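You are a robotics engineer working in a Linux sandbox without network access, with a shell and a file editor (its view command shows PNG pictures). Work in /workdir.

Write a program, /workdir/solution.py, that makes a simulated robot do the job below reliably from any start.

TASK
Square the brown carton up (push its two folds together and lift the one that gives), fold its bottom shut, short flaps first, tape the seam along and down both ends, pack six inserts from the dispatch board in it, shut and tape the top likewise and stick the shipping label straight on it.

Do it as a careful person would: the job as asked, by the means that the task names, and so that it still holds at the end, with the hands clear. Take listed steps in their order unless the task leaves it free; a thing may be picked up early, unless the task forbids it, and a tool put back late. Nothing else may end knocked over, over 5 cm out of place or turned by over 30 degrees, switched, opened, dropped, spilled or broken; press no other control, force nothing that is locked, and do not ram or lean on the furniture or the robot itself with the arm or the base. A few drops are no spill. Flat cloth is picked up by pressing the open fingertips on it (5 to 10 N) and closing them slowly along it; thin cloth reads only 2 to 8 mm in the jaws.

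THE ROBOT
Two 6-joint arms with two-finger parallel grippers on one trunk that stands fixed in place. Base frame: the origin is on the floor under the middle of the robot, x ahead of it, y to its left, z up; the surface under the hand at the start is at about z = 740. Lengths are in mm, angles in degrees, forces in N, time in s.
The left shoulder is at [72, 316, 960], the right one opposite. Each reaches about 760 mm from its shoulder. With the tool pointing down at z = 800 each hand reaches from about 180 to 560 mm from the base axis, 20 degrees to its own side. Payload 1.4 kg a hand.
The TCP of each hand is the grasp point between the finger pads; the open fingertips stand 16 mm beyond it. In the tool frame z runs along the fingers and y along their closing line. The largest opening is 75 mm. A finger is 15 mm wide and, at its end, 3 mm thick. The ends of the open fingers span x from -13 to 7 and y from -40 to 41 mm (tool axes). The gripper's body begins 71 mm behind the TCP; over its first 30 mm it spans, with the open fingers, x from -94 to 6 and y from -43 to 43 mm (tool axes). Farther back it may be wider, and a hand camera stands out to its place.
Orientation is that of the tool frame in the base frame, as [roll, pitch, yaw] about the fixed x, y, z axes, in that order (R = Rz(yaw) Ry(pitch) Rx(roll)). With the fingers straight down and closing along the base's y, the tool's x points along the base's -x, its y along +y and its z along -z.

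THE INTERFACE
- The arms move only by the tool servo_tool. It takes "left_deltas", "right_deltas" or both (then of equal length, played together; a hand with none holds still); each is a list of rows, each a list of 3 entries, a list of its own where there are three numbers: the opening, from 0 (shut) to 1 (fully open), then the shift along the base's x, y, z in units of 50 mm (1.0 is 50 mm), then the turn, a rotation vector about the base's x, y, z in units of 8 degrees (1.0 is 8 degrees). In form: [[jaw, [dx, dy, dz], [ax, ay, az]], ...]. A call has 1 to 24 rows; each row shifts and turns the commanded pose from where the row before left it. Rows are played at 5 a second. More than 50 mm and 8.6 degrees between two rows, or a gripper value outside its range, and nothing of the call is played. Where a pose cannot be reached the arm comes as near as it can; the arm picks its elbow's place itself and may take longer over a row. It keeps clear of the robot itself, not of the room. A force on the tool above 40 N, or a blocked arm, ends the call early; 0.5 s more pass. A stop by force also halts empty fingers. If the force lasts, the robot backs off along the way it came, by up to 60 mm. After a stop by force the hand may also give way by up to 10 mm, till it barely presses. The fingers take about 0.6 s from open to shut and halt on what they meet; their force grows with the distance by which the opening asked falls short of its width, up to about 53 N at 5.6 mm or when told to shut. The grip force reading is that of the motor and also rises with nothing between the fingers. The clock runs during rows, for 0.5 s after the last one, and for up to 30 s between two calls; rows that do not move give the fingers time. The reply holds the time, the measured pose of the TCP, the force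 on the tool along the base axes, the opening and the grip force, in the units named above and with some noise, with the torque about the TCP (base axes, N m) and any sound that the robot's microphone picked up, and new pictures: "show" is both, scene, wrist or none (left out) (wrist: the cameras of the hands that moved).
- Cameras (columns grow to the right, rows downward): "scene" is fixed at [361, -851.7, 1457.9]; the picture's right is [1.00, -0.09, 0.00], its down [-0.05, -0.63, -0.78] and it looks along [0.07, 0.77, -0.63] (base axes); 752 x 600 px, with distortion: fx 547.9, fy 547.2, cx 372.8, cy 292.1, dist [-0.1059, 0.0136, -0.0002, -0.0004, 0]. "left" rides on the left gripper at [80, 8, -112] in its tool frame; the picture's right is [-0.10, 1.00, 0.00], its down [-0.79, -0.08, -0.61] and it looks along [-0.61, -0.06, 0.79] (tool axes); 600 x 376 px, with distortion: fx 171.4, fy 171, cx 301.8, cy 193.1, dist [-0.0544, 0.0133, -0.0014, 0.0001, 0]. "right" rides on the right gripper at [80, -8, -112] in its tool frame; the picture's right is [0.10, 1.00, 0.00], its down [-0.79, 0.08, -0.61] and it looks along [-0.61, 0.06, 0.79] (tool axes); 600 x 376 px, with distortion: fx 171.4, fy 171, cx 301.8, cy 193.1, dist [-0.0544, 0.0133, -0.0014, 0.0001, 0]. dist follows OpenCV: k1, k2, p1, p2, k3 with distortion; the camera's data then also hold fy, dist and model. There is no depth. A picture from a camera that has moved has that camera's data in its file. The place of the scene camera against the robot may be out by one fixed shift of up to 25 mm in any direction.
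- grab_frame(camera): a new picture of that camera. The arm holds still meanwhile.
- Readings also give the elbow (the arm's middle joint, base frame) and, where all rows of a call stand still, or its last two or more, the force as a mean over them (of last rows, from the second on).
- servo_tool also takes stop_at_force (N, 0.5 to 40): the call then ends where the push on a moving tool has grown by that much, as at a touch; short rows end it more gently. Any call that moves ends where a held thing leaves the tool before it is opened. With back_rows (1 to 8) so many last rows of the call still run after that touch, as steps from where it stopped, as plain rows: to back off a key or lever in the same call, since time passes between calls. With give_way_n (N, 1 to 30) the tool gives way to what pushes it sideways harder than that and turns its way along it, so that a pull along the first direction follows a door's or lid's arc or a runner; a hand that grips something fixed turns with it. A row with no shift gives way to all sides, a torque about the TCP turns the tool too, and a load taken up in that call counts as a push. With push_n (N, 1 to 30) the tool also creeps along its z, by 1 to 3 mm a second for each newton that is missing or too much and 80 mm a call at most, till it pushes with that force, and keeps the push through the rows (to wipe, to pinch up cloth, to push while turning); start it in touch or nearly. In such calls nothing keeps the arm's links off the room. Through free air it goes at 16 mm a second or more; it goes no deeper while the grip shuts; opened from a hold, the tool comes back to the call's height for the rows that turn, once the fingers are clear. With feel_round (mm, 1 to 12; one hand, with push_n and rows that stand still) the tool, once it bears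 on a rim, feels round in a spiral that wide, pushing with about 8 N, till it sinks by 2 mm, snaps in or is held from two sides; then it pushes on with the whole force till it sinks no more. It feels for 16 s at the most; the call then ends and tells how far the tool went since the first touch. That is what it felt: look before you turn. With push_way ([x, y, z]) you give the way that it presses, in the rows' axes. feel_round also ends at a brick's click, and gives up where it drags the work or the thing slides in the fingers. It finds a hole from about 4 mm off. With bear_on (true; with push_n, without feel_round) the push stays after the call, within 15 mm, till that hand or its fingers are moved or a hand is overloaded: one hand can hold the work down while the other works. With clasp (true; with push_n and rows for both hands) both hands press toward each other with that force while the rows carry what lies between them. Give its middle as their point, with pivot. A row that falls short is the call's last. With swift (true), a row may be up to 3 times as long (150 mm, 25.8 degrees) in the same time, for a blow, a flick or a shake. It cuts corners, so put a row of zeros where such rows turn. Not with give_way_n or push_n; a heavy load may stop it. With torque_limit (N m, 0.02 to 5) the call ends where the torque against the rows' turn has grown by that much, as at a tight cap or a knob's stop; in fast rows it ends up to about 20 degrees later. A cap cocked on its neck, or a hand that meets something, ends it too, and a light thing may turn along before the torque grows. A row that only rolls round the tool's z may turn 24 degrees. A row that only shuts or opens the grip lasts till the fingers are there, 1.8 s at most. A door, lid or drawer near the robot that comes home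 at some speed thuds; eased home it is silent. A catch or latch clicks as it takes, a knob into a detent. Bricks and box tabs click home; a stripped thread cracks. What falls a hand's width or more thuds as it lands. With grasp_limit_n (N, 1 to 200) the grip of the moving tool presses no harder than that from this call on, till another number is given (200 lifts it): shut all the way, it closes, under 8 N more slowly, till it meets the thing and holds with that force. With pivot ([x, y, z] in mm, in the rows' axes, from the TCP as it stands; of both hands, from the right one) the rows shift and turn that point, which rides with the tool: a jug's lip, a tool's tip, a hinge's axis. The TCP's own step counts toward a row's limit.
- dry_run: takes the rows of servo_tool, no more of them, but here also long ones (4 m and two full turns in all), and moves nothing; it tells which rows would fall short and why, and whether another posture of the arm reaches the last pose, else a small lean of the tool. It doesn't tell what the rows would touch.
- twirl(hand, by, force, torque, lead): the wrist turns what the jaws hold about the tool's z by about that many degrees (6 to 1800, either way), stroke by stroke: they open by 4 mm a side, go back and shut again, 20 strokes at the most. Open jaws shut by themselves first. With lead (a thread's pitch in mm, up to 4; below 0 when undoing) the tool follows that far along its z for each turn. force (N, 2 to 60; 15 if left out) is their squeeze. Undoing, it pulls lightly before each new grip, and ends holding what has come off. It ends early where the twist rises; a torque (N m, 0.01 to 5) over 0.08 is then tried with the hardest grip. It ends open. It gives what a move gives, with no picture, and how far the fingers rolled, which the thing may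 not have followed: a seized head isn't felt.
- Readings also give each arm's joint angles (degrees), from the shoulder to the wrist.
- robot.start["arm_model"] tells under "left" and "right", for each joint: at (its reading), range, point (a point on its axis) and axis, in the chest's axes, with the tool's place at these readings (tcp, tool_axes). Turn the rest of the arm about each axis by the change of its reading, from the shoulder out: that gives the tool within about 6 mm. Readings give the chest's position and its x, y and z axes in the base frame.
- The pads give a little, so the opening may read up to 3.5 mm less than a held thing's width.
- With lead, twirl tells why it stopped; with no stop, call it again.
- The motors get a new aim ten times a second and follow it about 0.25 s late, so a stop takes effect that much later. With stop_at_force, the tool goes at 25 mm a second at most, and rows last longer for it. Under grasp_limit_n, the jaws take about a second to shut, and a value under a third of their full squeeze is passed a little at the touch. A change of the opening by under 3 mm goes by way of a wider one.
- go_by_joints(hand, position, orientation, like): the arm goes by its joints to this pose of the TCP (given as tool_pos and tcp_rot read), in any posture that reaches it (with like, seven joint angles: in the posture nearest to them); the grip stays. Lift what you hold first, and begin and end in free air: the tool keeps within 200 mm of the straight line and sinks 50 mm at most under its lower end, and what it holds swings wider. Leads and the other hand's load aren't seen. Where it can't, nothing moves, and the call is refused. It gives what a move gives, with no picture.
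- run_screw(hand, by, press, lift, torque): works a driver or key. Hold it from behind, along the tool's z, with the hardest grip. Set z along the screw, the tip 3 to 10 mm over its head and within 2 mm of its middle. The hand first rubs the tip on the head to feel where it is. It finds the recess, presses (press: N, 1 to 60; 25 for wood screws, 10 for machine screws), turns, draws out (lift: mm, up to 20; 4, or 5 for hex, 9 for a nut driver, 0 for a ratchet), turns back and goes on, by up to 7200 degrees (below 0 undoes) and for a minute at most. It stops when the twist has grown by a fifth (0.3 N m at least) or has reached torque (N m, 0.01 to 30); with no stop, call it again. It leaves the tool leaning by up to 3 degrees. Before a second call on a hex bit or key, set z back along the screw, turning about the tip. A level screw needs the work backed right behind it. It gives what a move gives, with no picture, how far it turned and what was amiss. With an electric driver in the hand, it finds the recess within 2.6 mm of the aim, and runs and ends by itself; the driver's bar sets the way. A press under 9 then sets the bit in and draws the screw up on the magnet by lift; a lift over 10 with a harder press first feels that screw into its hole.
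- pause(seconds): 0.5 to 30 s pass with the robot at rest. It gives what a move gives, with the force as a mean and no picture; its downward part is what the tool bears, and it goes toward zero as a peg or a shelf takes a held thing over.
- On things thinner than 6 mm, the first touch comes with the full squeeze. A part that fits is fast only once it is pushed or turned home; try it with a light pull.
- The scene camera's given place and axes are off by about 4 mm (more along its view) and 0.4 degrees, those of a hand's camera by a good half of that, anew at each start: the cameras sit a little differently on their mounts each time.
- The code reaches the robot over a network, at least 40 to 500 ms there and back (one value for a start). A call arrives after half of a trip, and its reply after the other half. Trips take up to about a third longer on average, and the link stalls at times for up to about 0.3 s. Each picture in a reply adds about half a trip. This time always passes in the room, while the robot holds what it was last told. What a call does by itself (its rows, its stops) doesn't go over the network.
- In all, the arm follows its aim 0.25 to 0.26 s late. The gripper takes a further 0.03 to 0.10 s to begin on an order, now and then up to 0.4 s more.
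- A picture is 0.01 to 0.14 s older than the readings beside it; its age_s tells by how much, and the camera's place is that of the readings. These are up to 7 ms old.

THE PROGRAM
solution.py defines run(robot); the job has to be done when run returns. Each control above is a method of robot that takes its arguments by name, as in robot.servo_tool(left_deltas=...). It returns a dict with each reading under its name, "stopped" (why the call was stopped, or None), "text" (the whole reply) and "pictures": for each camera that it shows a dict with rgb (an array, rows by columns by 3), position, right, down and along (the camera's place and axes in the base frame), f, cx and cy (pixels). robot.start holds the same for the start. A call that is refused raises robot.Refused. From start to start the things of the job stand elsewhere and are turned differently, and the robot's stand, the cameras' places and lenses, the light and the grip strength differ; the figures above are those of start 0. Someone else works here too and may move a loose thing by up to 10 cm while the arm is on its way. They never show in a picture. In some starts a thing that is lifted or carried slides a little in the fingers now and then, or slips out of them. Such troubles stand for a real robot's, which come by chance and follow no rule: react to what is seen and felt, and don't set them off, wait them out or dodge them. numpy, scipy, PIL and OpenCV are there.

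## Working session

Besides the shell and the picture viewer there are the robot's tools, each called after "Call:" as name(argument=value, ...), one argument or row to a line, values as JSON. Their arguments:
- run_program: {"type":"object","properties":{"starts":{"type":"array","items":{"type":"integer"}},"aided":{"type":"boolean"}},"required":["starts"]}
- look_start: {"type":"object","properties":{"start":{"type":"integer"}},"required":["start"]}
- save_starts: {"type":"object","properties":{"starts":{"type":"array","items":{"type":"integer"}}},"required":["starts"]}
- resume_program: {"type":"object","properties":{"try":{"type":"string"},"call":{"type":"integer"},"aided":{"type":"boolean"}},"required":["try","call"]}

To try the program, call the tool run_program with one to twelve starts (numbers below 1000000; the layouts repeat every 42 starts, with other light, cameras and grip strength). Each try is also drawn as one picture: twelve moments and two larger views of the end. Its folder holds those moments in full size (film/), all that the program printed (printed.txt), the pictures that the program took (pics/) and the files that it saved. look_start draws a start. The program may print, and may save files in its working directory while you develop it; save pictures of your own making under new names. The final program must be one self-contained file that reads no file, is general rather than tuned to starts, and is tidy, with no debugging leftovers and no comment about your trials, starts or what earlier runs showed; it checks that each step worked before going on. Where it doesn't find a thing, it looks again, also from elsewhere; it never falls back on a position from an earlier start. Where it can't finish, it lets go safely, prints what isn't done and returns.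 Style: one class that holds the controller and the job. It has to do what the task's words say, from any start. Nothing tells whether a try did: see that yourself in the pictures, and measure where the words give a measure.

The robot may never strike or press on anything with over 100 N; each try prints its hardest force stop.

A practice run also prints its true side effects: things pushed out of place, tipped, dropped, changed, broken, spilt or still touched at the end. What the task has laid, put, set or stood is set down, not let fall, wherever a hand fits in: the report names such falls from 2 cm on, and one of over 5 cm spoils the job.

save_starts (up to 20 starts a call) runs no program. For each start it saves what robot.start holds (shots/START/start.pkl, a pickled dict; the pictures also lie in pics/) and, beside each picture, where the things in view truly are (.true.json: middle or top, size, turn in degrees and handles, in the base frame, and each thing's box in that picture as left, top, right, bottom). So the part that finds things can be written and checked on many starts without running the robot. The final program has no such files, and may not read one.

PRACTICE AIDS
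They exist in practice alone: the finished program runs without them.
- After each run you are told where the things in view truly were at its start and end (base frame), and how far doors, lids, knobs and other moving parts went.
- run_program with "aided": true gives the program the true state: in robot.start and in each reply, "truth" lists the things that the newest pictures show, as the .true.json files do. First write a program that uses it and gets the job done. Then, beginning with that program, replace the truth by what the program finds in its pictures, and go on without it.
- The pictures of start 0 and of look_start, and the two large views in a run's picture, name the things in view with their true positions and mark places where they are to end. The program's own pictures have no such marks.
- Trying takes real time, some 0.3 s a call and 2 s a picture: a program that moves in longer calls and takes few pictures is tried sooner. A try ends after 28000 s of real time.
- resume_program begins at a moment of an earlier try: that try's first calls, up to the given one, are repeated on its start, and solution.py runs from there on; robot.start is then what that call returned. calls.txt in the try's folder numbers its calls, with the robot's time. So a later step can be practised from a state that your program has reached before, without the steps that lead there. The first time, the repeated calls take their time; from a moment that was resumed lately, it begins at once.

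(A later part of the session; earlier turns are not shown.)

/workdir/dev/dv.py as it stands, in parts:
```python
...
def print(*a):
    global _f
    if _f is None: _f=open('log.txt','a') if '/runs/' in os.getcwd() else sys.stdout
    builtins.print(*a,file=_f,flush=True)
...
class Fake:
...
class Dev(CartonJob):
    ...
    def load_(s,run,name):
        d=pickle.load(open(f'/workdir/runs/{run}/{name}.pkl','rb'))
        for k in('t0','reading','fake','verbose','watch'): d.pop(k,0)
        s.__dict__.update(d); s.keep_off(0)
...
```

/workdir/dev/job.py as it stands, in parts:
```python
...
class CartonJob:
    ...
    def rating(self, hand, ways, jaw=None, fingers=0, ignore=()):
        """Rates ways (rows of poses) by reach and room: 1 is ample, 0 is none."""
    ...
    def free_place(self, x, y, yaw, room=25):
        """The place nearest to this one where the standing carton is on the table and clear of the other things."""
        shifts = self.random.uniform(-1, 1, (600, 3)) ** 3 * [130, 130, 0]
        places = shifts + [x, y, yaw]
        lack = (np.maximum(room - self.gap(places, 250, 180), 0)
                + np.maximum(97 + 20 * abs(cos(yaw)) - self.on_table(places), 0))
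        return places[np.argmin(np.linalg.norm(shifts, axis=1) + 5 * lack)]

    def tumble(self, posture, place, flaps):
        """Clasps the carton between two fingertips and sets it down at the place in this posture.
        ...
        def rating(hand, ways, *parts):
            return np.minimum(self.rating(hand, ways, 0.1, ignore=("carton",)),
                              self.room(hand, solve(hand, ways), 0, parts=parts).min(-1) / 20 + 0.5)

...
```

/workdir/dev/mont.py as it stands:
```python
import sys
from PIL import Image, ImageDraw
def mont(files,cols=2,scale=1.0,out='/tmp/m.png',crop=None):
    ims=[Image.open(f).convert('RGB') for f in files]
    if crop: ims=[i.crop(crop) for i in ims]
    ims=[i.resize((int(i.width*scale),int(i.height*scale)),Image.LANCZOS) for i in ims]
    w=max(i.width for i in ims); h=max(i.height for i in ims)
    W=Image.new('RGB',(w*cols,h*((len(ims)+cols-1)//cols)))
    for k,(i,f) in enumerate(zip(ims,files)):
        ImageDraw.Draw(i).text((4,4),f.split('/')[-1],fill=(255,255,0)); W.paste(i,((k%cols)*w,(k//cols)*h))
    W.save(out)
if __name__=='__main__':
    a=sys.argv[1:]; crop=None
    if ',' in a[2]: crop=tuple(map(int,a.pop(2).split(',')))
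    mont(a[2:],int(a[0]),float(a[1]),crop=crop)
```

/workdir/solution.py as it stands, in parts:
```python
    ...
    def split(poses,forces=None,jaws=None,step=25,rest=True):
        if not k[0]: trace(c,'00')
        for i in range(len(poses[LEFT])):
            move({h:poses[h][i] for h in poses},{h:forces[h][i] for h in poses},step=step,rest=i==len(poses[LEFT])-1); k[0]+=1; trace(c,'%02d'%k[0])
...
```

View /tmp/m1.png

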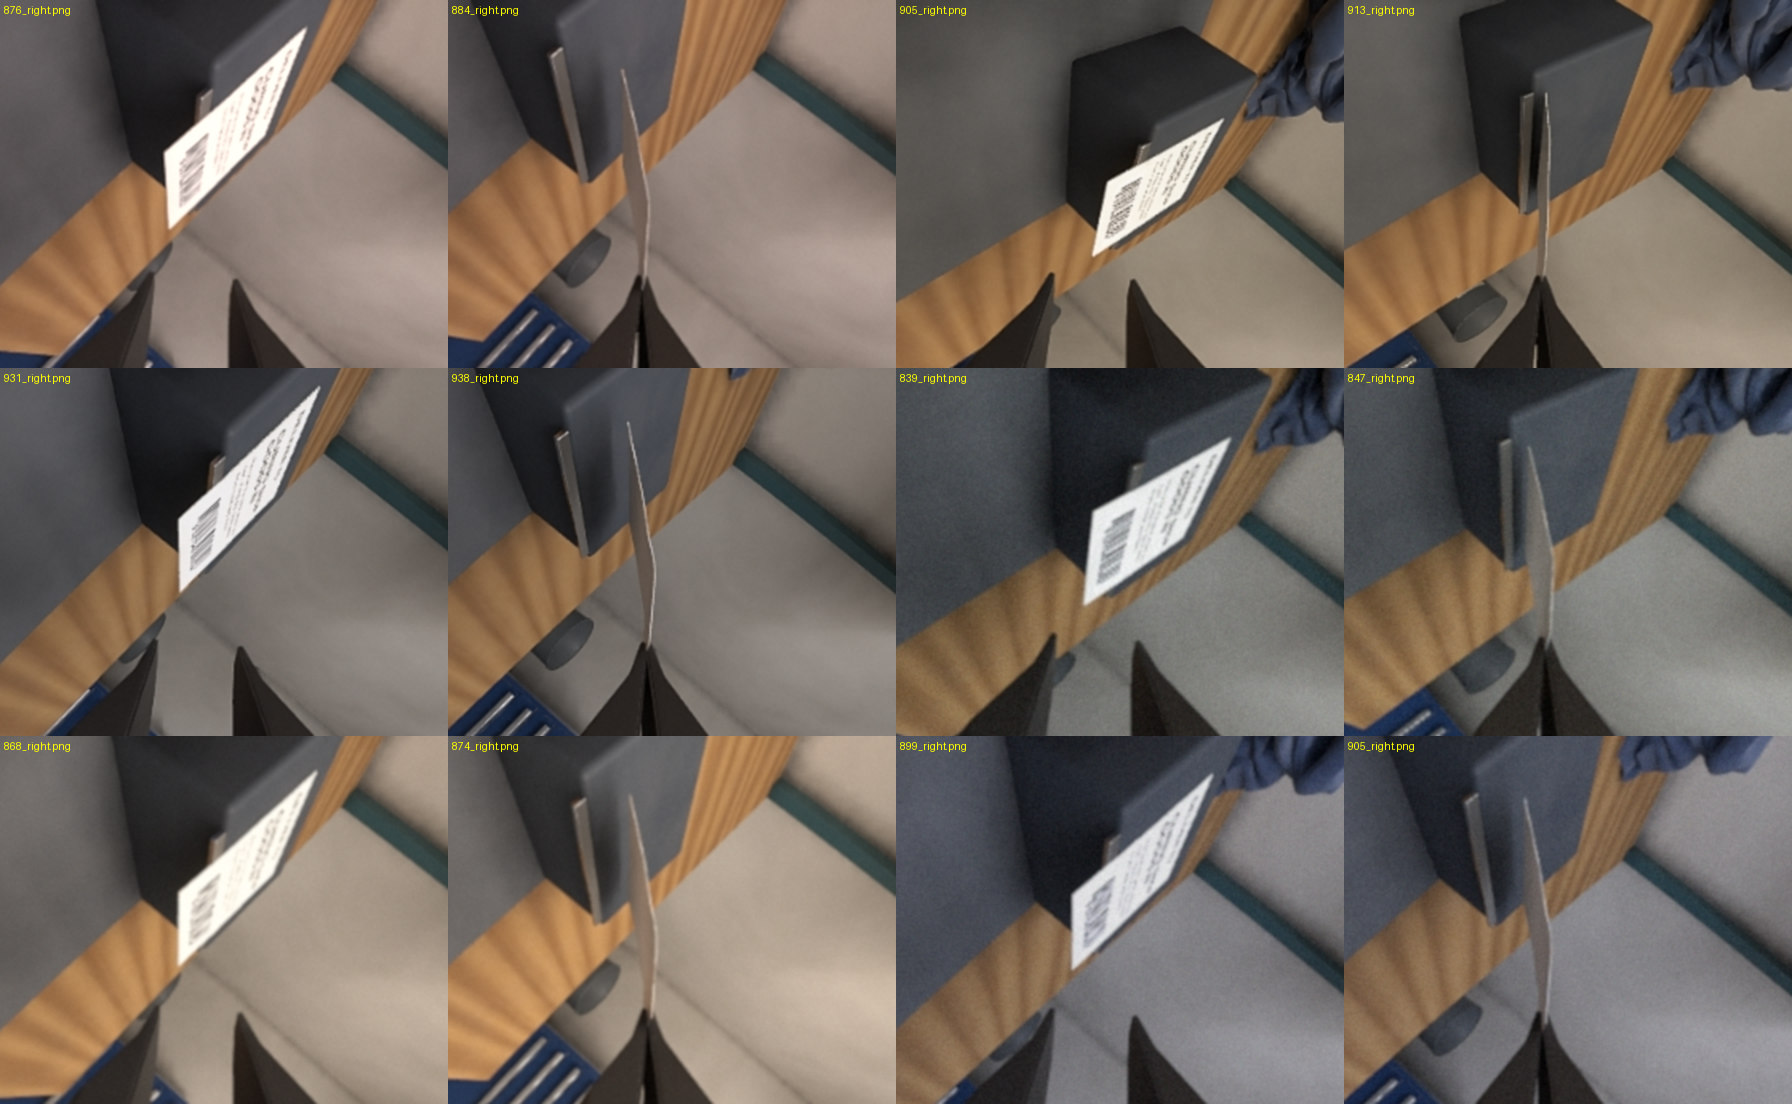

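View /tmp/m.png

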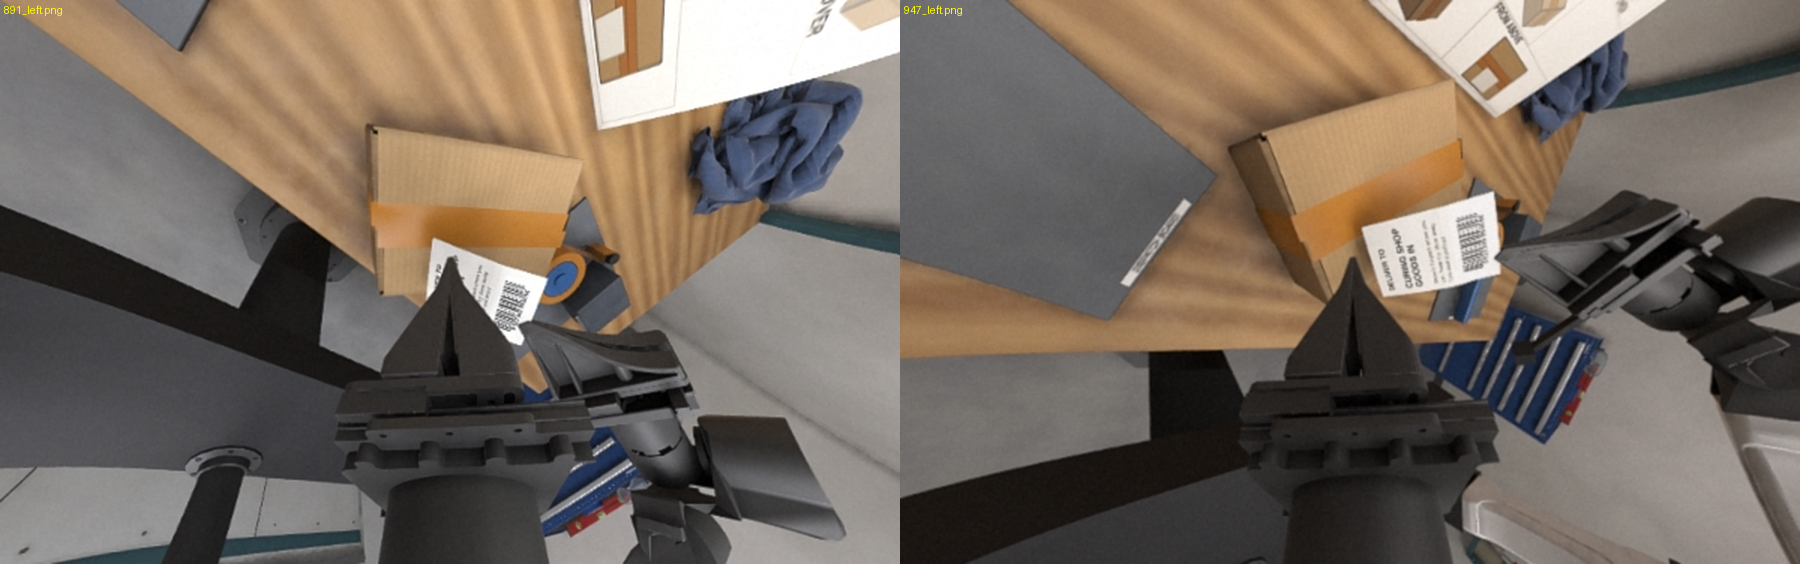

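```bash
cd /workdir; cat solution.py; grep -n "def sideways" -A8 dev/src/10_geo.py dev/src/15_shapes.py; grep -h "choose clasp" -B1 -A3 runs/069_start156/log.txt | head -40 | cut -c1-200; grep -h "^T[0-9]" runs/070_start122/log.txt | cut -c1-260
```

```text
import sys; sys.path.insert(0,'/workdir/dev')
from dv import *
cv2.setNumThreads(1)
def trace(c,tag):
    from PIL import Image
    r=c.call('grab_frame',camera='scene'); Image.fromarray(r['pictures']['scene']['rgb']).save(f't{tag}.png')
    T={t['name'][13:]:t for t in r['truth'] if t['name'].startswith('brown carton')}
    o=f'T{tag} tilt {T[""]["tilt"] if "" in T else None}'
    for h in HANDS:
        tip=put(c.tool(h),TIP); W=[put(c.gauge,np.array(T[k]['centre'],float)) for k in('left wall','right wall') if k in T]
        W=[w for w in W if abs(w[1]-tip[1])<120]
        o+=f' | {NAME[h][0]} tip{tip.round()} e{c.error(h).round()} rel{(tip-W[0]).round() if W else None}'
    print(o,[round(T[k]['now']) for k in('left wall','right wall') if k in T])
@guarded
def run(c):
    n=re.search(r'start(\d+)',os.getcwd())[1]
    c.load_(('068' if int(n)<126 else '069')+'_start'+n,'s01'); c.recover()
    for h in sorted(HANDS,key=lambda h:h*c.tool(h)[1,3]): c.park(h)
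    c.step_no=1; c.square_up(); c.save('s02'); c.look_at_carton()
    move=c.move; k=[0]
    def split(poses,forces=None,jaws=None,step=25,rest=True):
        if not k[0]: trace(c,'00')
        for i in range(len(poses[LEFT])):
            move({h:poses[h][i] for h in poses},{h:forces[h][i] for h in poses},step=step,rest=i==len(poses[LEFT])-1); k[0]+=1; trace(c,'%02d'%k[0])
    c.move=split
    c.tumble("on flaps", c.free_place(410, -40, 90), np.zeros(8))
dev/src/15_shapes.py:62:def sideways(hand, lean, pitch):
dev/src/15_shapes.py-63-    """A hand that points ahead and down by pitch, leans out to its side and has its camera outermost."""
dev/src/15_shapes.py-64-    return turn(Y, pitch) @ aligned(stack(cos(lean), -hand * sin(lean), 0), hand * Y)
dev/src/15_shapes.py-65-
dev/src/15_shapes.py-66-
dev/src/15_shapes.py-67-def outline(half):
dev/src/15_shapes.py-68-    """Short strokes along a box's edges, as their two ends. A square box stands for a drum."""
dev/src/15_shapes.py-69-    if half[0] == half[1]:
dev/src/15_shapes.py-70-        angles = np.arange(0, 360, 400 / half[0])[:, None] + np.degrees([[[0]], [[1 / half[0]]]])
      true [437.5 -54.2 829.   84.4] bW=88 lW=92 rW=92 tilt 0
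   choose clasp the carton [55. 42. 60.  0.] 1.03
   choose clasp the carton [ 55.  30.  60. -90.] 1.02
   look carton [425.6 -14.8  98.2  88.7   0.7   0.1   0.4   0.    0.    0.    0.    0. ] 0.12
   look wide carton None [ 486.1 -149.7   91.9   90.     2.3    1.3    0.2    0.1    0.     0.     0.     0. ] 0.19
   look wide carton lying [ 522.1 -142.9   85.1   89.9    0.7    0.9   -0.8    2.5    0.     0.     0.     0. ] 0.17
T00 tilt 0 | l tip[366. -15. 825.] e[-1.  1. -2.] rel[-23.  33.  -4.] | r tip[ 354. -325.  828.] e[-1.  1.  1.] rel[-32. -33.  -1.] [92, 92]
T01 tilt 0 | l tip[366. -45. 828.] e[-1.  1. -4.] rel[-24.   2.  -1.] | r tip[ 350. -294.  828.] e[3. 0. 1.] rel[-36.  -3.  -1.] [92, 92]
T02 tilt 0 | l tip[366. -44. 826.] e[-1.  0. -2.] rel[-24.   3.  -3.] | r tip[ 351. -294.  827.] e[3. 0. 2.] rel[-36.  -3.  -2.] [91, 91]
T03 tilt 8 | l tip[369. -48. 868.] e[ -4.   4. -10.] rel[-22.   2.   5.] | r tip[ 355. -295.  863.] e[-1.  1.  1.] rel[-24.  -3.  22.] [98, 98]
T04 tilt 27 | l tip[376. -23. 913.] e[-6.  4. -9.] rel[-16.   3.  14.] | r tip[ 363. -268.  914.] e[-3. -0. -3.] rel[-12.  -0.  35.] [102, 102]
T05 tilt 81 | l tip[382.   2. 944.] e[-8.  4. -5.] rel[ 7.  5. 24.] | r tip[ 369. -242.  948.] e[-2. -2. -2.] rel[ 75. -12.  58.] [111, 111]
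T06 tilt 69 | l tip[379.  15. 969.] e[ -0.  16. -13.] rel[-5.  3. 29.] | r tip[ 371. -206.  972.] e[  4. -13.  -8.] rel[78.  5. 73.] [118, 118]
T07 tilt 67 | l tip[384.  40. 965.] e[-1. 16. -9.] rel[-7.  4. 29.] | r tip[ 380. -181.  973.] e[  2. -13.  -9.] rel[76.  7. 73.] [118, 118]
T08 tilt 73 | l tip[384.  66. 945.] e[ 3. 15. -8.] rel[-7.  7. 38.] | r tip[ 387. -156.  956.] e[  2. -13. -11.] rel[83. 12. 61.] [118, 118]
T09 tilt 81 | l tip[396.  65. 925.] e[ 4. 16. -8.] rel[-3.  8. 38.] | r tip[ 398. -156.  937.] e[  3. -13. -12.] rel[91. 12. 50.] [119, 119]
T10 tilt 90 | l tip[407.  62. 909.] e[  1.  19. -15.] rel[ 3.  5. 33.] | r tip[ 406. -157.  913.] e[  4. -12. -11.] rel[98. 10. 37.] [120, 120]
T11 tilt 90 | l tip[406. 109. 907.] e[ 2.  7. -5.] rel[13. 41. 31.] | r tip[ 410. -204.  912.] e[-0.  0. -2.] rel[ 96. -42.  36.] [101, 101]
```

```bash
cd /workdir; for d in runs/068_start* runs/069_start*; do echo -n "$(basename $d) "; awk '/Done: square the carton up/{f=1} /Done: stand it up/{if(f==1)f=2} f==1&&/choose clasp/{printf "%s ", substr($0,27)} f==2&&/true \[/{print $0; exit}' $d/log.txt | cut -c1-220; echo; done | grep -v '^$'
```

```text
068_start101  [55. 42. 60.  0.] 1.04  [ 55.  42.  45. -60.] 1.02       true [369.4 -40.3 876.   90.8] bW=89 lW=91 rW=91 tilt 90
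068_start106  [55. 42. 60.  0.] 1.03  [ 55.  42.  60. -90.] 0.97       true [358.4 -20.4 876.   88.3] bW=91 lW=89 rW=89 tilt 90
068_start122  [55. 42. 60.  0.] 1.0  [ 45.  42.  45. -90.] 0.97       true [352.  -43.7 876.   71.7] bW=80 lW=100 rW=100 tilt 90
068_start125 
068_start86  [55. 42. 60.  0.] 1.03  [ 45.  42.  45. -60.] 0.87       true [406.6 -81.5 876.   84. ] bW=82 lW=98 rW=98 tilt 90
068_start87  [ 55.  42.  60. -60.] 1.02  [ 55.  42.  45. -90.] 1.03       true [401.  -40.4 876.   93. ] bW=98 lW=82 rW=82 tilt 90
068_start88  [55. 42. 60.  0.] 1.03  [ 55.  30.  60. -90.] 1.03       true [402.9 -34.5 874.5  93.6] lW=85 rW=85 tilt 89
068_start89  [ 55.  42.  60. -90.] 1.02  [ 55.  42.  45. -90.] 1.02       true [405.  -27.2 876.   89.7] lW=88 rW=88 tilt 90
068_start91  [55. 42. 60.  0.] 1.01  [ 45.  42.  45. -90.] 0.96       true [404.  -37.6 876.   85.6] bW=84 lW=96 rW=96 tilt 90
068_start92  [55. 42. 60.  0.] 1.03  [ 55.  30.  60. -90.] 1.02       true [408.5 -37.  876.   90.1] bW=91 lW=89 rW=89 tilt 90
068_start94  [55. 42. 60.  0.] 1.02  [ 55.  30.  60. -90.] 1.03       true [436.1 -16.8 876.   90.6] bW=92 lW=88 rW=88 tilt 90
068_start96  [55. 42. 60.  0.] 1.03  [ 45.  42.  45. -90.] 0.97       true [384.5 -37.9 876.   82. ] bW=79 lW=101 rW=101 tilt 90
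069_start128  [55. 42. 60.  0.] 1.04  [ 55.  42.  45. -60.] 0.57       true [354.2 -77.4 876.   85.6] bW=93 lW=87 rW=87 tilt 90
069_start139  [ 55.  42.  60. -90.] 1.03  [ 55.  42.  45. -90.] 0.99       true [403.9 -18.  876.   89.1] bW=90 lW=90 rW=90 tilt 90
069_start141  [55. 42. 60.  0.] 0.97  [ 62.  54.  45. -90.] 0.96       true [306.7 -24.8 876.   88.2] bW=90 lW=90 rW=90 tilt 90
069_start144  [55. 42. 60.  0.] 1.03  [ 55.  42.  45. -90.] 1.02       true [370.6 -84.1 876.   92.7] bW=97 lW=83 rW=83 tilt 90
069_start146  [55. 42. 60.  0.] 1.04  [ 55.  42.  45. -90.] 0.97       true [405.1 -39.6 876.   89.1] bW=90 lW=90 rW=90 tilt 90
069_start150  [55. 42. 60.  0.] 0.99  [ 55.  30.  60. -90.] 0.97       true [405.3 -62.8 876.   92.2] bW=94 lW=86 rW=86 tilt 90
069_start153  [55. 42. 60.  0.] 1.03  [ 45.  30.  60. -90.] 0.97       true [292.2 -27.6 874.5  87.6] bW=90 lW=90 rW=90 tilt 88
069_start156  [55. 42. 60.  0.] 1.03  [ 55.  30.  60. -90.] 1.02 
069_start159  [ 55.  42.  60. -30.] 1.02  [ 55.  42.  45. -60.] 1.03       true [402.3 -37.8 876.   90.7] bW=98 lW=82 rW=82 tilt 90
069_start162  [55. 42. 60.  0.] 1.0  [ 62.  42.  45. -90.] 1.02       true [404.9 -37.4 876.   87.8] bW=88 lW=92 rW=92 tilt 90
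069_start165  [55. 42. 60.  0.] 1.02  [ 55.  30.  60. -90.] 1.02       true [403.5 -38.  876.   89.5] bW=90 lW=90 rW=90 tilt 90
069_start167  [55. 42. 60.  0.] 1.04  [ 55.  42.  45. -60.] 1.02 
```

```bash
cd /workdir; cat > /tmp/h2.py <<'E'
import sys,glob; sys.path.insert(0,'/workdir/dev')
from dv import *
class Stop(Exception): pass
for d in sorted(glob.glob('runs/06[89]_start*')):
    r=d.split('/')[1]
    if not os.path.exists(d+'/s02.pkl') or r.endswith('125'): continue
    c=Dev(Fake(0)); c.load_(r,'s02'); c.fake=True
    out=[]
    def choose(what,rating,*ch,**k):
        O=np.array(list(itertools.product(*ch)),float); R=np.concatenate([rating(*p.T[...,None]) for p in np.array_split(O,3)])
        s=''
        for roll in (0,-30,-60,-90):
            m=(O[:,3]==roll)&(O[:,0]>50); i=np.argmax(np.where(m,R,-9)); s+=f' r{roll}:{O[i,:3].astype(int)} {R[i]:.2f}'
        out.append(s)
        if len(out)==2: raise Stop
        return O[0]
    c.choose=choose
    try: c.tumble("on flaps", c.free_place(410, -40, 90), np.zeros(8))
    except Stop: pass
    print(r[4:],c.known['carton'][:3].round(),out[1])
E
python3 /tmp/h2.py
```

```text
start101 [ 427. -146.   85.]  r0:[55 18 60] -0.83 r-30:[62 42 60] -0.26 r-60:[55 42 45] 1.02 r-90:[55 42 45] 1.02
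start106 [427.  -4.  84.]  r0:[55 42 60] 0.61 r-30:[55 54 45] -0.53 r-60:[55 54 45] 0.27 r-90:[55 42 45] 1.03
start122 [ 403. -179.   90.]  r0:[55 54 60] -2.58 r-30:[55 54 60] -0.51 r-60:[55 54 45] -0.26 r-90:[55 54 45] 0.81
start86 [ 379. -195.   81.]  r0:[55 54 60] -2.64 r-30:[55 54 45] -0.39 r-60:[55 42 45] 0.45 r-90:[62 42 45] 0.66
start87 [400. -48.  88.]  r0:[55 42 60] 0.50 r-30:[55 54 60] -0.42 r-60:[55 54 45] 0.00 r-90:[55 42 45] 1.03
start88 [455. -40.  89.]  r0:[55 30 60] 0.47 r-30:[55 54 45] 0.05 r-60:[55 42 45] 1.04 r-90:[55 42 45] 1.03
start89 [384.  -2.  91.]  r0:[55 42 60] 0.43 r-30:[55 54 45] -0.54 r-60:[55 54 45] 0.06 r-90:[55 42 45] 1.02
start91 [443. -76.  88.]  r0:[55 30 60] 0.60 r-30:[55 54 45] -0.50 r-60:[55 54 45] -0.26 r-90:[55 42 45] 0.66
start92 [417. -88.  87.]  r0:[55 42 60] 0.47 r-30:[55 54 45] 0.98 r-60:[55 42 45] 1.03 r-90:[55 42 45] 1.03
start94 [464.  12.  90.]  r0:[55 30 60] 0.46 r-30:[62 18 60] -0.23 r-60:[55 42 45] 1.04 r-90:[55 30 45] 1.04
start96 [ 392. -139.   86.]  r0:[55 54 60] -1.65 r-30:[55 54 60] -0.46 r-60:[55 54 45] -0.25 r-90:[55 42 45] 0.71
start128 [ 368. -197.   77.]  r0:[55 54 60] -2.62 r-30:[55 54 45] -0.35 r-60:[55 42 45] 0.75 r-90:[55 18 60] -0.16
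start139 [428.  12.  80.]  r0:[55 54 45] 0.41 r-30:[55 54 45] 0.60 r-60:[55 54 45] 1.02 r-90:[62 42 45] 1.02
start141 [386.  -2.  83.]  r0:[55 54 45] 0.34 r-30:[55 54 45] -0.55 r-60:[55 54 45] 0.19 r-90:[62 54 45] 0.98
start144 [ 406. -201.   90.]  r0:[55 18 60] -3.13 r-30:[55 54 60] -1.15 r-60:[55 54 45] -0.23 r-90:[55 42 45] 1.02
start146 [411. -93.  79.]  r0:[55 54 45] 0.40 r-30:[55 54 45] -0.55 r-60:[55 54 60] -0.23 r-90:[55 42 45] 0.96
start150 [ 413. -176.   91.]  r0:[55 54 60] -2.51 r-30:[55 54 45] -0.31 r-60:[55 54 45] 0.37 r-90:[55 42 45] 1.02
start153 [ 433. -101.   87.]  r0:[55 30 60] 0.13 r-30:[55 54 60] -0.48 r-60:[55 54 45] -0.25 r-90:[55 42 45] 0.99
start156 [439. -56.  85.]  r0:[55 42 45] 0.48 r-30:[55 54 60] -0.39 r-60:[55 42 45] 0.91 r-90:[55 42 45] 1.03
start159 [ 389. -111.   91.]  r0:[55 54 60] -1.35 r-30:[55 54 45] -0.44 r-60:[55 42 45] 1.03 r-90:[55 42 45] 1.03
start162 [398. -80.  82.]  r0:[55 54 45] 0.40 r-30:[55 54 60] -0.22 r-60:[55 54 45] 0.72 r-90:[62 42 45] 1.02
start165 [418. -72.  89.]  r0:[55 30 60] 0.44 r-30:[55 54 45] 0.84 r-60:[55 42 45] 1.02 r-90:[55 42 45] 1.02
start167 [ 446. -120.   92.]  r0:[55 18 60] -0.69 r-30:[62 54 60] -0.23 r-60:[55 42 45] 1.02 r-90:[55 42 45] 1.02
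```

```bash
cd /workdir; grep -n "choose clasp" -A14 runs/069_start156/log.txt | head -40 | cut -c1-200; ls runs/069_start156/*.png; python3 dev/mont.py 2 1.2 $(ls runs/069_start156/fail*.png | head -1) $(ls runs/069_start167/fail*.png | head -1)
```

```text
42:   choose clasp the carton [55. 42. 60.  0.] 1.03
43:   choose clasp the carton [ 55.  30.  60. -90.] 1.02
44-   look carton [425.6 -14.8  98.2  88.7   0.7   0.1   0.4   0.    0.    0.    0.    0. ] 0.12
45-   look wide carton None [ 486.1 -149.7   91.9   90.     2.3    1.3    0.2    0.1    0.     0.     0.     0. ] 0.19
46-   look wide carton lying [ 522.1 -142.9   85.1   89.9    0.7    0.9   -0.8    2.5    0.     0.     0.     0. ] 0.17
47-   look wide carton on flaps [ 486.4 -149.4   92.    89.8    0.4    0.7    0.2    0.4    0.     0.     0.     0. ] 0.18
48-   look carton [424.3 -17.9  99.6  90.    1.   -0.5   0.2   0.    0.    0.    0.    0. ] 0.12
49-   look wide carton None [ 485.4 -106.6   88.3   89.3   -0.6    0.3    0.5    1.2    0.     0.     0.     0. ] 0.15
50-   look wide carton lying [ 411.2 -103.3   94.4   93.6    0.5    0.6   -1.1    1.9    0.     0.     0.     0. ] 0.18
51-   look wide carton on flaps [ 311.  -146.8   89.6   90.7    0.     1.9    0.7    0.7    0.     0.     0.     0. ] 0.15
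52-   look carton [426.3 -59.   93.5  90.9  -0.3   0.2  -0.1  -0.    0.    0.    0.    0. ] 0.11
53-   look wide carton None [ 484.5 -105.5   91.1   86.2   -0.6    0.2   -0.5    0.6    0.     0.     0.     0. ] 0.14
54-   look wide carton lying [ 415.1 -103.9   93.8   93.8    1.     0.9   -0.9    1.5    0.     0.     0.     0. ] 0.19
55-   look wide carton on flaps [ 486.  -148.6   91.5   88.8   -0.9    0.6    0.     0.     0.     0.     0.     0. ] 0.14
56-      true [355.   83.1 894.5 147.5] bB=3 bW=97 lW=83 rW=83 tilt 89
57-FAIL stand it up stand_up:1697>look_at_carton:1019>look:2055>look:1014 the carton is not to be seen
runs/069_start156/fail0137_scene.png
runs/069_start156/fail0155_scene.png
runs/069_start156/fail0172_scene.png
runs/069_start156/fail0190_scene.png
runs/069_start156/fail0209_scene.png
runs/069_start156/film.png
```

View /tmp/m.png

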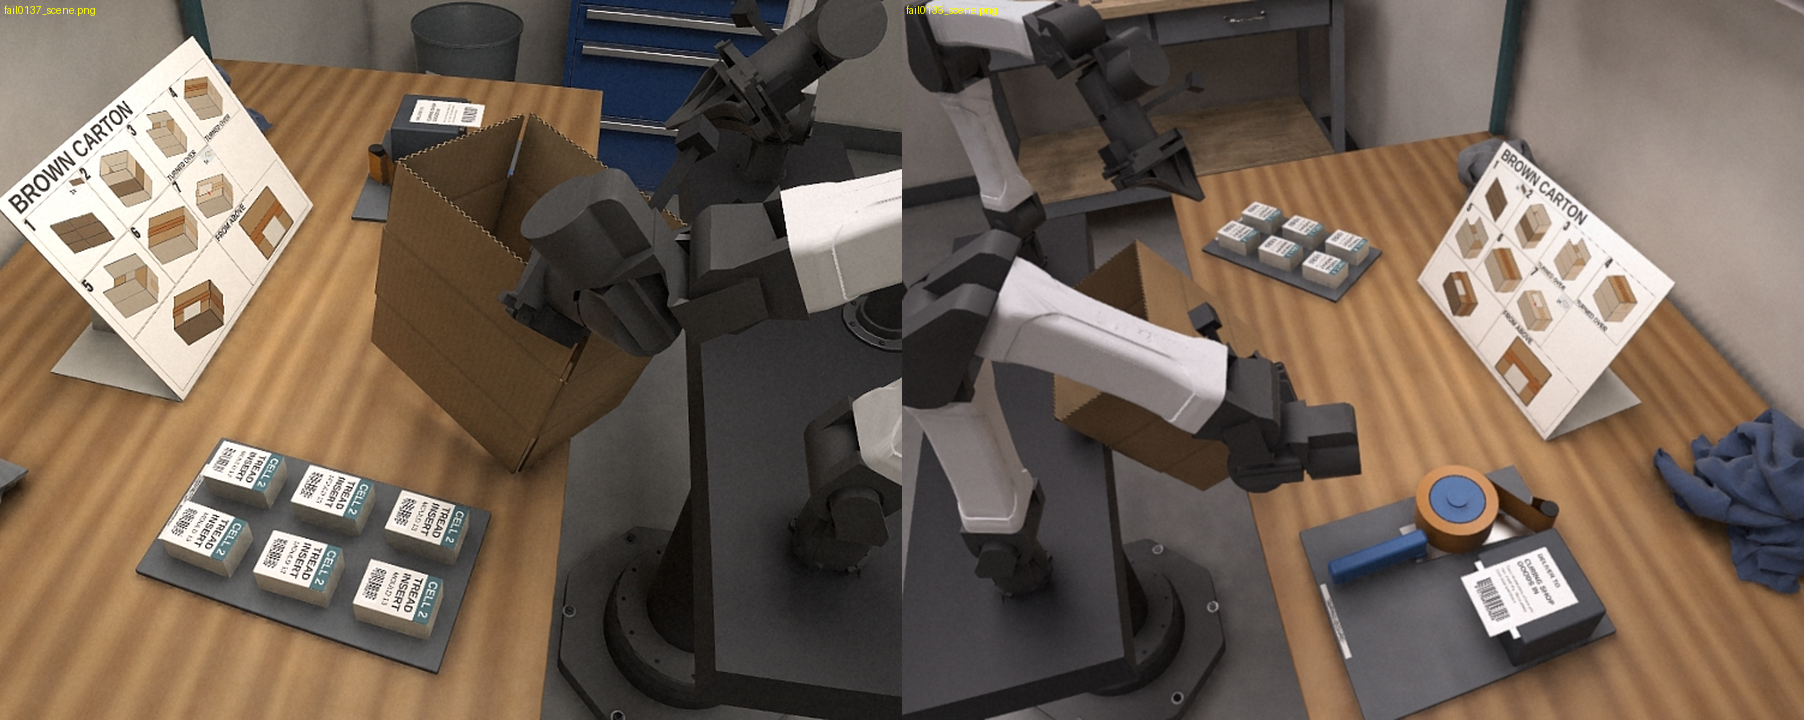

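```bash
cd /workdir; cat dev/src/15_shapes.py | head -62; cat dev/src/50_square.py
```

```text
# The things of the job, each as a list of boxes. Values start with x, y and yaw, and may come in rows.

def level(values, height=0.0):
    values = np.asarray(values, float)
    return shift(values[..., 0], values[..., 1], height) @ turn(Z, values[..., 2])


def block(length, width, low, high):
    return lambda values: [box(level(values), (-length / 2, -width / 2, low), (length / 2, width / 2, high))]


def leaflet_shape(values):
    return [box(level(values, TABLE + 2) @ turn(Y, -60), (0, -210, -1), (297, 210, 1))]


def gun_parts(frame):
    """Handle, roll, hub and roller."""
    return [box(frame, (-153.5, -29.5, -16), (-33, -7.5, 16)), box(frame, (-19, -47, -24), (91, 63, 24)),
            box(frame, (-2, -30, 24), (74, 46, 25)), box(frame, (128.5, -62.5, -25), (153.5, -37.5, 25))]


def gun_shape(values):
    return gun_parts(level(values, GUN_HEIGHT))


def carton_frame(values, posture):
    """The carton's middle, with x along its long walls and z toward the end that is worked on."""
    tip, rise, side = POSTURES[posture]
    return level(values, TABLE + rise + side * sin(np.asarray(values)[..., 3])) @ turn(tip)


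def carton_parts(values, posture):
    """Walls, flaps of the worked end and flaps of the other end, each in the order +y, +x, -y, -x.

    The values go on with the angle between the walls and the eight flaps' angles.
    """
    values = np.asarray(values, float)
    frame, skew = carton_frame(values, posture), values[..., 3]
    long_wall = shift(85 * cos(skew), 85 * sin(skew) + 2)
    short_wall = shift(120) @ turn(Z, skew - 180) @ shift(0, 2)
    walls = [(frame @ turn(Z, about) @ wall, half) for about in (0, 180)
             for wall, half in ((long_wall, np.array([120, 1.8, 51])), (short_wall, np.array([85, 1.8, 47])))]
    flaps = [box(wall @ turn(Y, 180 * end) @ shift(z=half[2]) @ turn(X, values[..., 4 + 4 * end + i]),
                 (FLAP_NOTCH[i % 2] - half[0], -1.8, 0), (half[0] - FLAP_NOTCH[i % 2], 1.8, FLAP))
             for end in (0, 1) for i, (wall, half) in enumerate(walls)]
    return walls + flaps


def balance(parts):
    """The centre of gravity of boxes of one material."""
    return np.average([frame[:3, 3] for frame, _ in parts], 0, [half.prod() for _, half in parts])


SHAPES = {"table edge": block(1, 1000, TABLE - 2, TABLE), "leaflet": leaflet_shape,
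          "taping board": block(270, 330, TABLE, BOARD_TOP), "gun": gun_shape,
          "label": block(76, 114, LABEL_TOP - 1, LABEL_TOP),
          "dispatch board": block(180, 320, TABLE, BOARD_TOP)}


def sideways(hand, lean, pitch):

    # ---------------------------------------------------------------- squaring up

    def look_at_carton(self, skew=5, flaps=(3, 3, 3, 3), place=30):
        return self.look("carton", np.r_[place, place, place / 3, skew, flaps, np.zeros(4)])

    def expect(self, place=None, skew=None, flaps=None):
        """Notes what a step should have made of the carton."""
        values = self.known["carton"].copy()
        for where, new in ((slice(0, 3), place), (3, skew), (slice(4, 8), flaps)):
            if new is not None:
                values[where] = new
        self.note("carton", values)

    def gap(self, places, length, width):
        """Distance from the other things of a rectangle on the table, for rows of x, y and yaw."""
        rim = outline(np.array([length / 2, width / 2, 1]))[0]
        rim = rim[rim[:, 2] > 0][::2] * [1, 1, 0]
        points = put(level(places)[..., None, :, :], np.vstack([rim + 745 * Z, rim + 780 * Z]))
        return np.min([box_distance(points, part).min(-1) for name, parts in self.things.items()
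                       if name not in ("table", "table edge", "robot", "carton") for part in parts], 0)

    def on_table(self, places):
        """How far places lie beyond the table's near edge."""
        return put(inverse(level(self.known["table edge"])), np.asarray(places) * [1, 1, 0])[..., 0]

    def slide(self, place):
        """Slides the flat carton with two fingertips pressed on it."""
        path, ways = level(np.linspace(self.known["carton"][:3], place, 7)), {}
        for hand in HANDS:
            def way(along, lean, pitch):
                return placed(sideways(hand, lean, pitch), HEEL, put(
                    path[np.r_[0, 0:7, 6]], stack(hand * along, 0, TABLE + 12 + np.r_[45, np.zeros(7), 45])))
            ways[hand] = way(*self.choose("slide the carton", lambda *o: self.rating(
                hand, way(*o), 0, ignore=("table", "carton")), (115, 80), (25, 40, 10), (85, 70, 55, 40, 28)))
        self.approach(ways)
        self.move({h: ways[h][1] for h in HANDS}, step=12)
        self.track({h: ways[h][np.r_[1:8, 7, 7]] for h in HANDS}, dict.fromkeys(HANDS, level(np.zeros((9, 3)))),
                   -4 * Z, 7, free=(1, 1, 0))
        self.move({h: ways[h][7:] for h in HANDS})
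        self.expect(place)

    def shove(self):
        """Brings the flat carton to where its folds are easy to get at. Tells whether it had to."""
        start = self.known["carton"][:3]
        places = start + self.random.uniform(-1, 1, (900, 3)) ** 3 * [110, 90, 25]
        places[:450, 2] += 90 - start[2]
        places[0] = start
        gaps = self.gap(places, 414, 274)
        worth = (np.minimum(gaps + 10, self.gap(places, 414, 70)).clip(None, 22) / 22
                 - abs(places[:, 2] - 90) / 50 - abs(places[:, 1] + 40) / 700
                 - np.maximum(abs(places[:, 0] - 420) - 30, 0) / 200
                 - np.maximum(125 - self.on_table(places), 0) / 40)
        for i in np.argsort(-worth):
            if worth[i] < worth[0] + 0.25:
                return False
            path = np.linspace(start, places[i], 7)
            if self.gap(path, 414, 274).min() > min(gaps[0] - 1, 4):
                break
        print("   shove", start, path[-1], gaps[0], gaps[i])  # DEBUG
        self.slide(path[-1])
        return True

    def floor_frame(self):
        """The frame on the floor under the middle of the wall that the lying carton rests on."""
        return level(self.known["carton"]) @ shift(85 * cos(self.known["carton"][3]))

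    @staticmethod
    def fingers_at(hand, floor, along, across, height, lean, pitch, jaw=0):
        """Fingers that lean out along the lying carton, the outer one's end at this place."""
        tool = floor @ turn(X, pitch) @ aligned(stack(-hand * sin(lean), 0, -cos(lean)), Y)
        return placed(tool, TIP + stack(0, 37.5 * hand * jaw, 0),
                      put(floor, stack(along, across, height + 10 * abs(sin(pitch)))))

    def lift_fold(self, attempt):
        """Pushes the folds together, lifts the right one until the walls are past square, and lets it back.

        The left fingertip bears on the table, so that it does not run away with the carton if the right one slips.
        """
        floor, flat = self.floor_frame(), self.known["carton"][3] < 12
        rest = FLAT if flat else self.known["carton"][3]
        inward, slide, pitches = floor[:3, 0], 105 * (rest < 20), (0, -10, -20, -30, -40, 10)
        skews = np.maximum(rest, [0, 0, 0, 8 + 3 * (attempt % 2), 16, 28, 40, 52, 65, 78, 90, 103, 116])

        def stop(out, across, lean, pitch):
            step = np.arange(7)
            return self.fingers_at(LEFT, floor, 123 + out * (step < 2) - slide * (step > 3) + 40 * (step > 5), across,
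                                   TABLE + np.array([70, 1, 0, 10, 10, 2, 40]), np.where(step < 5, lean, 55), pitch)

        def lift(out, across, lean, pitch):
            step = np.arange(len(skews))
            return self.fingers_at(RIGHT, floor, -123 - 170 * cos(skews) - out * (step < 2), across,
                                   TABLE - np.interp(skews, (28, 90), (6, 14)) + 170 * sin(skews) + 70 * (step == 0),
                                   lean + (15 - lean) * np.interp(skews, (16, 52), (0, 1)), pitch)

        clear = {"jaw": 0, "ignore": ("table", "carton")}
        left = stop(*self.choose("stop the fold", lambda *o: self.rating(LEFT, stop(*o), **clear),
                                 (14, 9, 5), (0, 15, -15, 30, -30), (26, 18), pitches, least=-0.6))
        right = lift(*self.choose("lift the fold", lambda *o: self.rating(RIGHT, lift(*o), **clear),
                                  (14, 9, 5), (0, 15, -15, 30, -30), (-15, -8, 0), pitches, least=-0.6))
        joints = solve(RIGHT, right[3])
        lag = twist(right[3], forward(RIGHT, joints + lean_for(RIGHT, joints, TIP, inward)))
        most = min(21 + min(attempt, 3), 132 / np.linalg.norm(lag[0]), 28 / np.linalg.norm(lag[1])) - self.failures
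        push = np.interp(skews, (12, 16, 28, 52, 78), (most, 14, 7, 5, 3.5))[:, None]
        stay = -np.minimum(push, 7 + push / 4) * inward - (1 + push / 2) * Z
        push = push * inward + np.interp(skews, (52, 90), (0.6, -3))[:, None] * Z
        print("   most", round(most, 1))  # DEBUG

        def press(held, steps):
            self.move({LEFT: left[[held] * len(steps)], RIGHT: right[steps]}, {LEFT: stay[steps], RIGHT: push[steps]}, step=8)

        def span():
            return np.linalg.norm(put(self.tool(LEFT), TIP) - put(self.tool(RIGHT), TIP))

        self.approach({LEFT: left, RIGHT: right})
        self.move({LEFT: left[1], RIGHT: right[1]}, step=12)
        self.move({LEFT: left[[2, 2]], RIGHT: right[[2, 2]]},
                  {h: np.outer((0, -6 * h), inward) - np.outer((1, 1.5), Z) for h in HANDS}, step=4)
        wide = span()
        self.move({LEFT: left[2], RIGHT: right[3]}, {LEFT: -7 * Z - 6 * inward, RIGHT: 0.6 * Z + 6 * inward}, step=8)
        self.rivals = [("lying", np.r_[put(floor, (-85 * cos(skew), 0, 0))[:2], self.known["carton"][2], skew, np.zeros(8)])
                       for skew in (28, 55, 15, 42, 70)]
        print("   span", round(wide), round(span()))  # DEBUG
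        if not flat or wide - span() < 16:
            press(2, [3, 3, 3, 4, 5, 6])
        print("   span", round(wide), round(span()))  # DEBUG
        if flat and not (11 < wide - span() < 48 and self.tool(RIGHT)[2, 3] > TABLE + 75):
            self.move({LEFT: left[[2, 2, 1, 0]], RIGHT: right[[4, 2, 1, 0]]},
                      {h: np.outer((3, 2, 0, 0), -h * inward) for h in HANDS}, step=12)
            return
        press(2, [7, 8, 9, 10])
        self.move({LEFT: left[3]}, {LEFT: -3.5 * inward}, step=10, rest=False)
        right = eased(RIGHT, pose(place=-slide * inward) @ right)
        self.move({LEFT: left[4], RIGHT: right[10]}, {LEFT: -4 * inward, RIGHT: 2.5 * inward - Z}, step=10)
        press(5, [10, 11, 12])
        self.move({RIGHT: [*right[10:6:-1], eased(RIGHT, pose(place=30 * (Z - inward)) @ right[7])],
                   LEFT: left[[5, 5, 5, 5, 6]]}, {h: np.outer((2, 1, 0, 0, 0), -h * inward) for h in HANDS}, step=14)
        self.expect(np.r_[put(floor, (85 * cos(125) - slide * 0.75, 0, 0))[:2], self.known["carton"][2]], 55)

    def overbend(self):
        """Takes the upper right edge between the open fingers and leans the carton far over to the left.

        The left hand stops the lower edge until the pressure from above keeps it from sliding.
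        """
        floor, rest = self.floor_frame(), self.known["carton"][3]
        inward, pitches = floor[:3, 0], (0, -10, -20, -30, -40, 10)
        skews = np.r_[rest, rest, np.linspace(rest, 110, 5), 124, 138, 124, 110, 96, 96]
        out, up = np.array([[28, 28] + 10 * [0] + [25], [55, 5] + 9 * [0] + [5, 55]])
        push = (np.outer([0, 0, 1.5, 3, 3, 3, 1.5, 1, 1, 0.5, 0, 0, 0], inward)
                - np.outer([0, 0, 0, 1, 2, 4, 8, 8, 9, 6, 3, 0, 0], Z))

        def stop(lean, across, pitch):
            return self.fingers_at(LEFT, floor, 123 + np.array([25, 20, 0, 30, 75]), across,
                                   TABLE + np.array([50, 4, 1, 25, 90]), lean - np.array([0, 0, 0, 0, 15]), pitch)

        def astride(across, pitch):
            along = -123 - out - 170 * cos(skews) - 25 * np.tan(np.radians(np.maximum(skews, 60) - 90))
            return self.fingers_at(RIGHT, floor, along, across, TABLE - 21 + up + 170 * sin(skews), 30, pitch, 0.66)

        left = stop(*self.choose("stop the edge", lambda *o: self.rating(LEFT, stop(*o), 0, ignore=("table", "carton")),
                                 (55, 48, 40), (0, 15, -15, 30, -30), pitches))
        right = astride(*self.choose("bend the carton", lambda *o: self.rating(RIGHT, astride(*o), 0.66, ignore=("carton",)),
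                                     (0, 15, -15, 30), pitches))
        self.approach({LEFT: left, RIGHT: right}, {RIGHT: 0.66})
        self.move({LEFT: left[1:3], RIGHT: right[1:3]}, {LEFT: np.outer((0, -1), Z), RIGHT: push[1:3]}, step=10)
        self.move({LEFT: left[[2] * 4], RIGHT: right[3:7]}, {LEFT: -2 * Z - 3 * inward, RIGHT: push[3:7]}, step=8)
        self.move({LEFT: left[2:]}, step=20)
        self.move({RIGHT: right[7:9]}, {RIGHT: push[7:9]}, step=8)
        self.call("pause", seconds=4)
        self.move({RIGHT: right[9:]}, {RIGHT: push[9:]}, step=14)
        self.expect(np.r_[floor[:2, 3], self.known["carton"][2]], 88)

    def square_up(self):
        shoves = lifts = 0
        for _ in range(12):
            self.look_at_carton(skew=35 if self.known["carton"][3] > 12 else 7 * bool(self.rivals), flaps=np.zeros(4), place=45)
            skew = self.known["carton"][3]
            if skew > 84:
                return
            if skew > 40:
                self.overbend()
            elif skew < 12 and shoves < 2 and self.shove():
                shoves += 1
            else:
                self.lift_fold(lifts)
                shoves, lifts = 1, lifts + 1
        raise RuntimeError("the carton does not stay square")
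```

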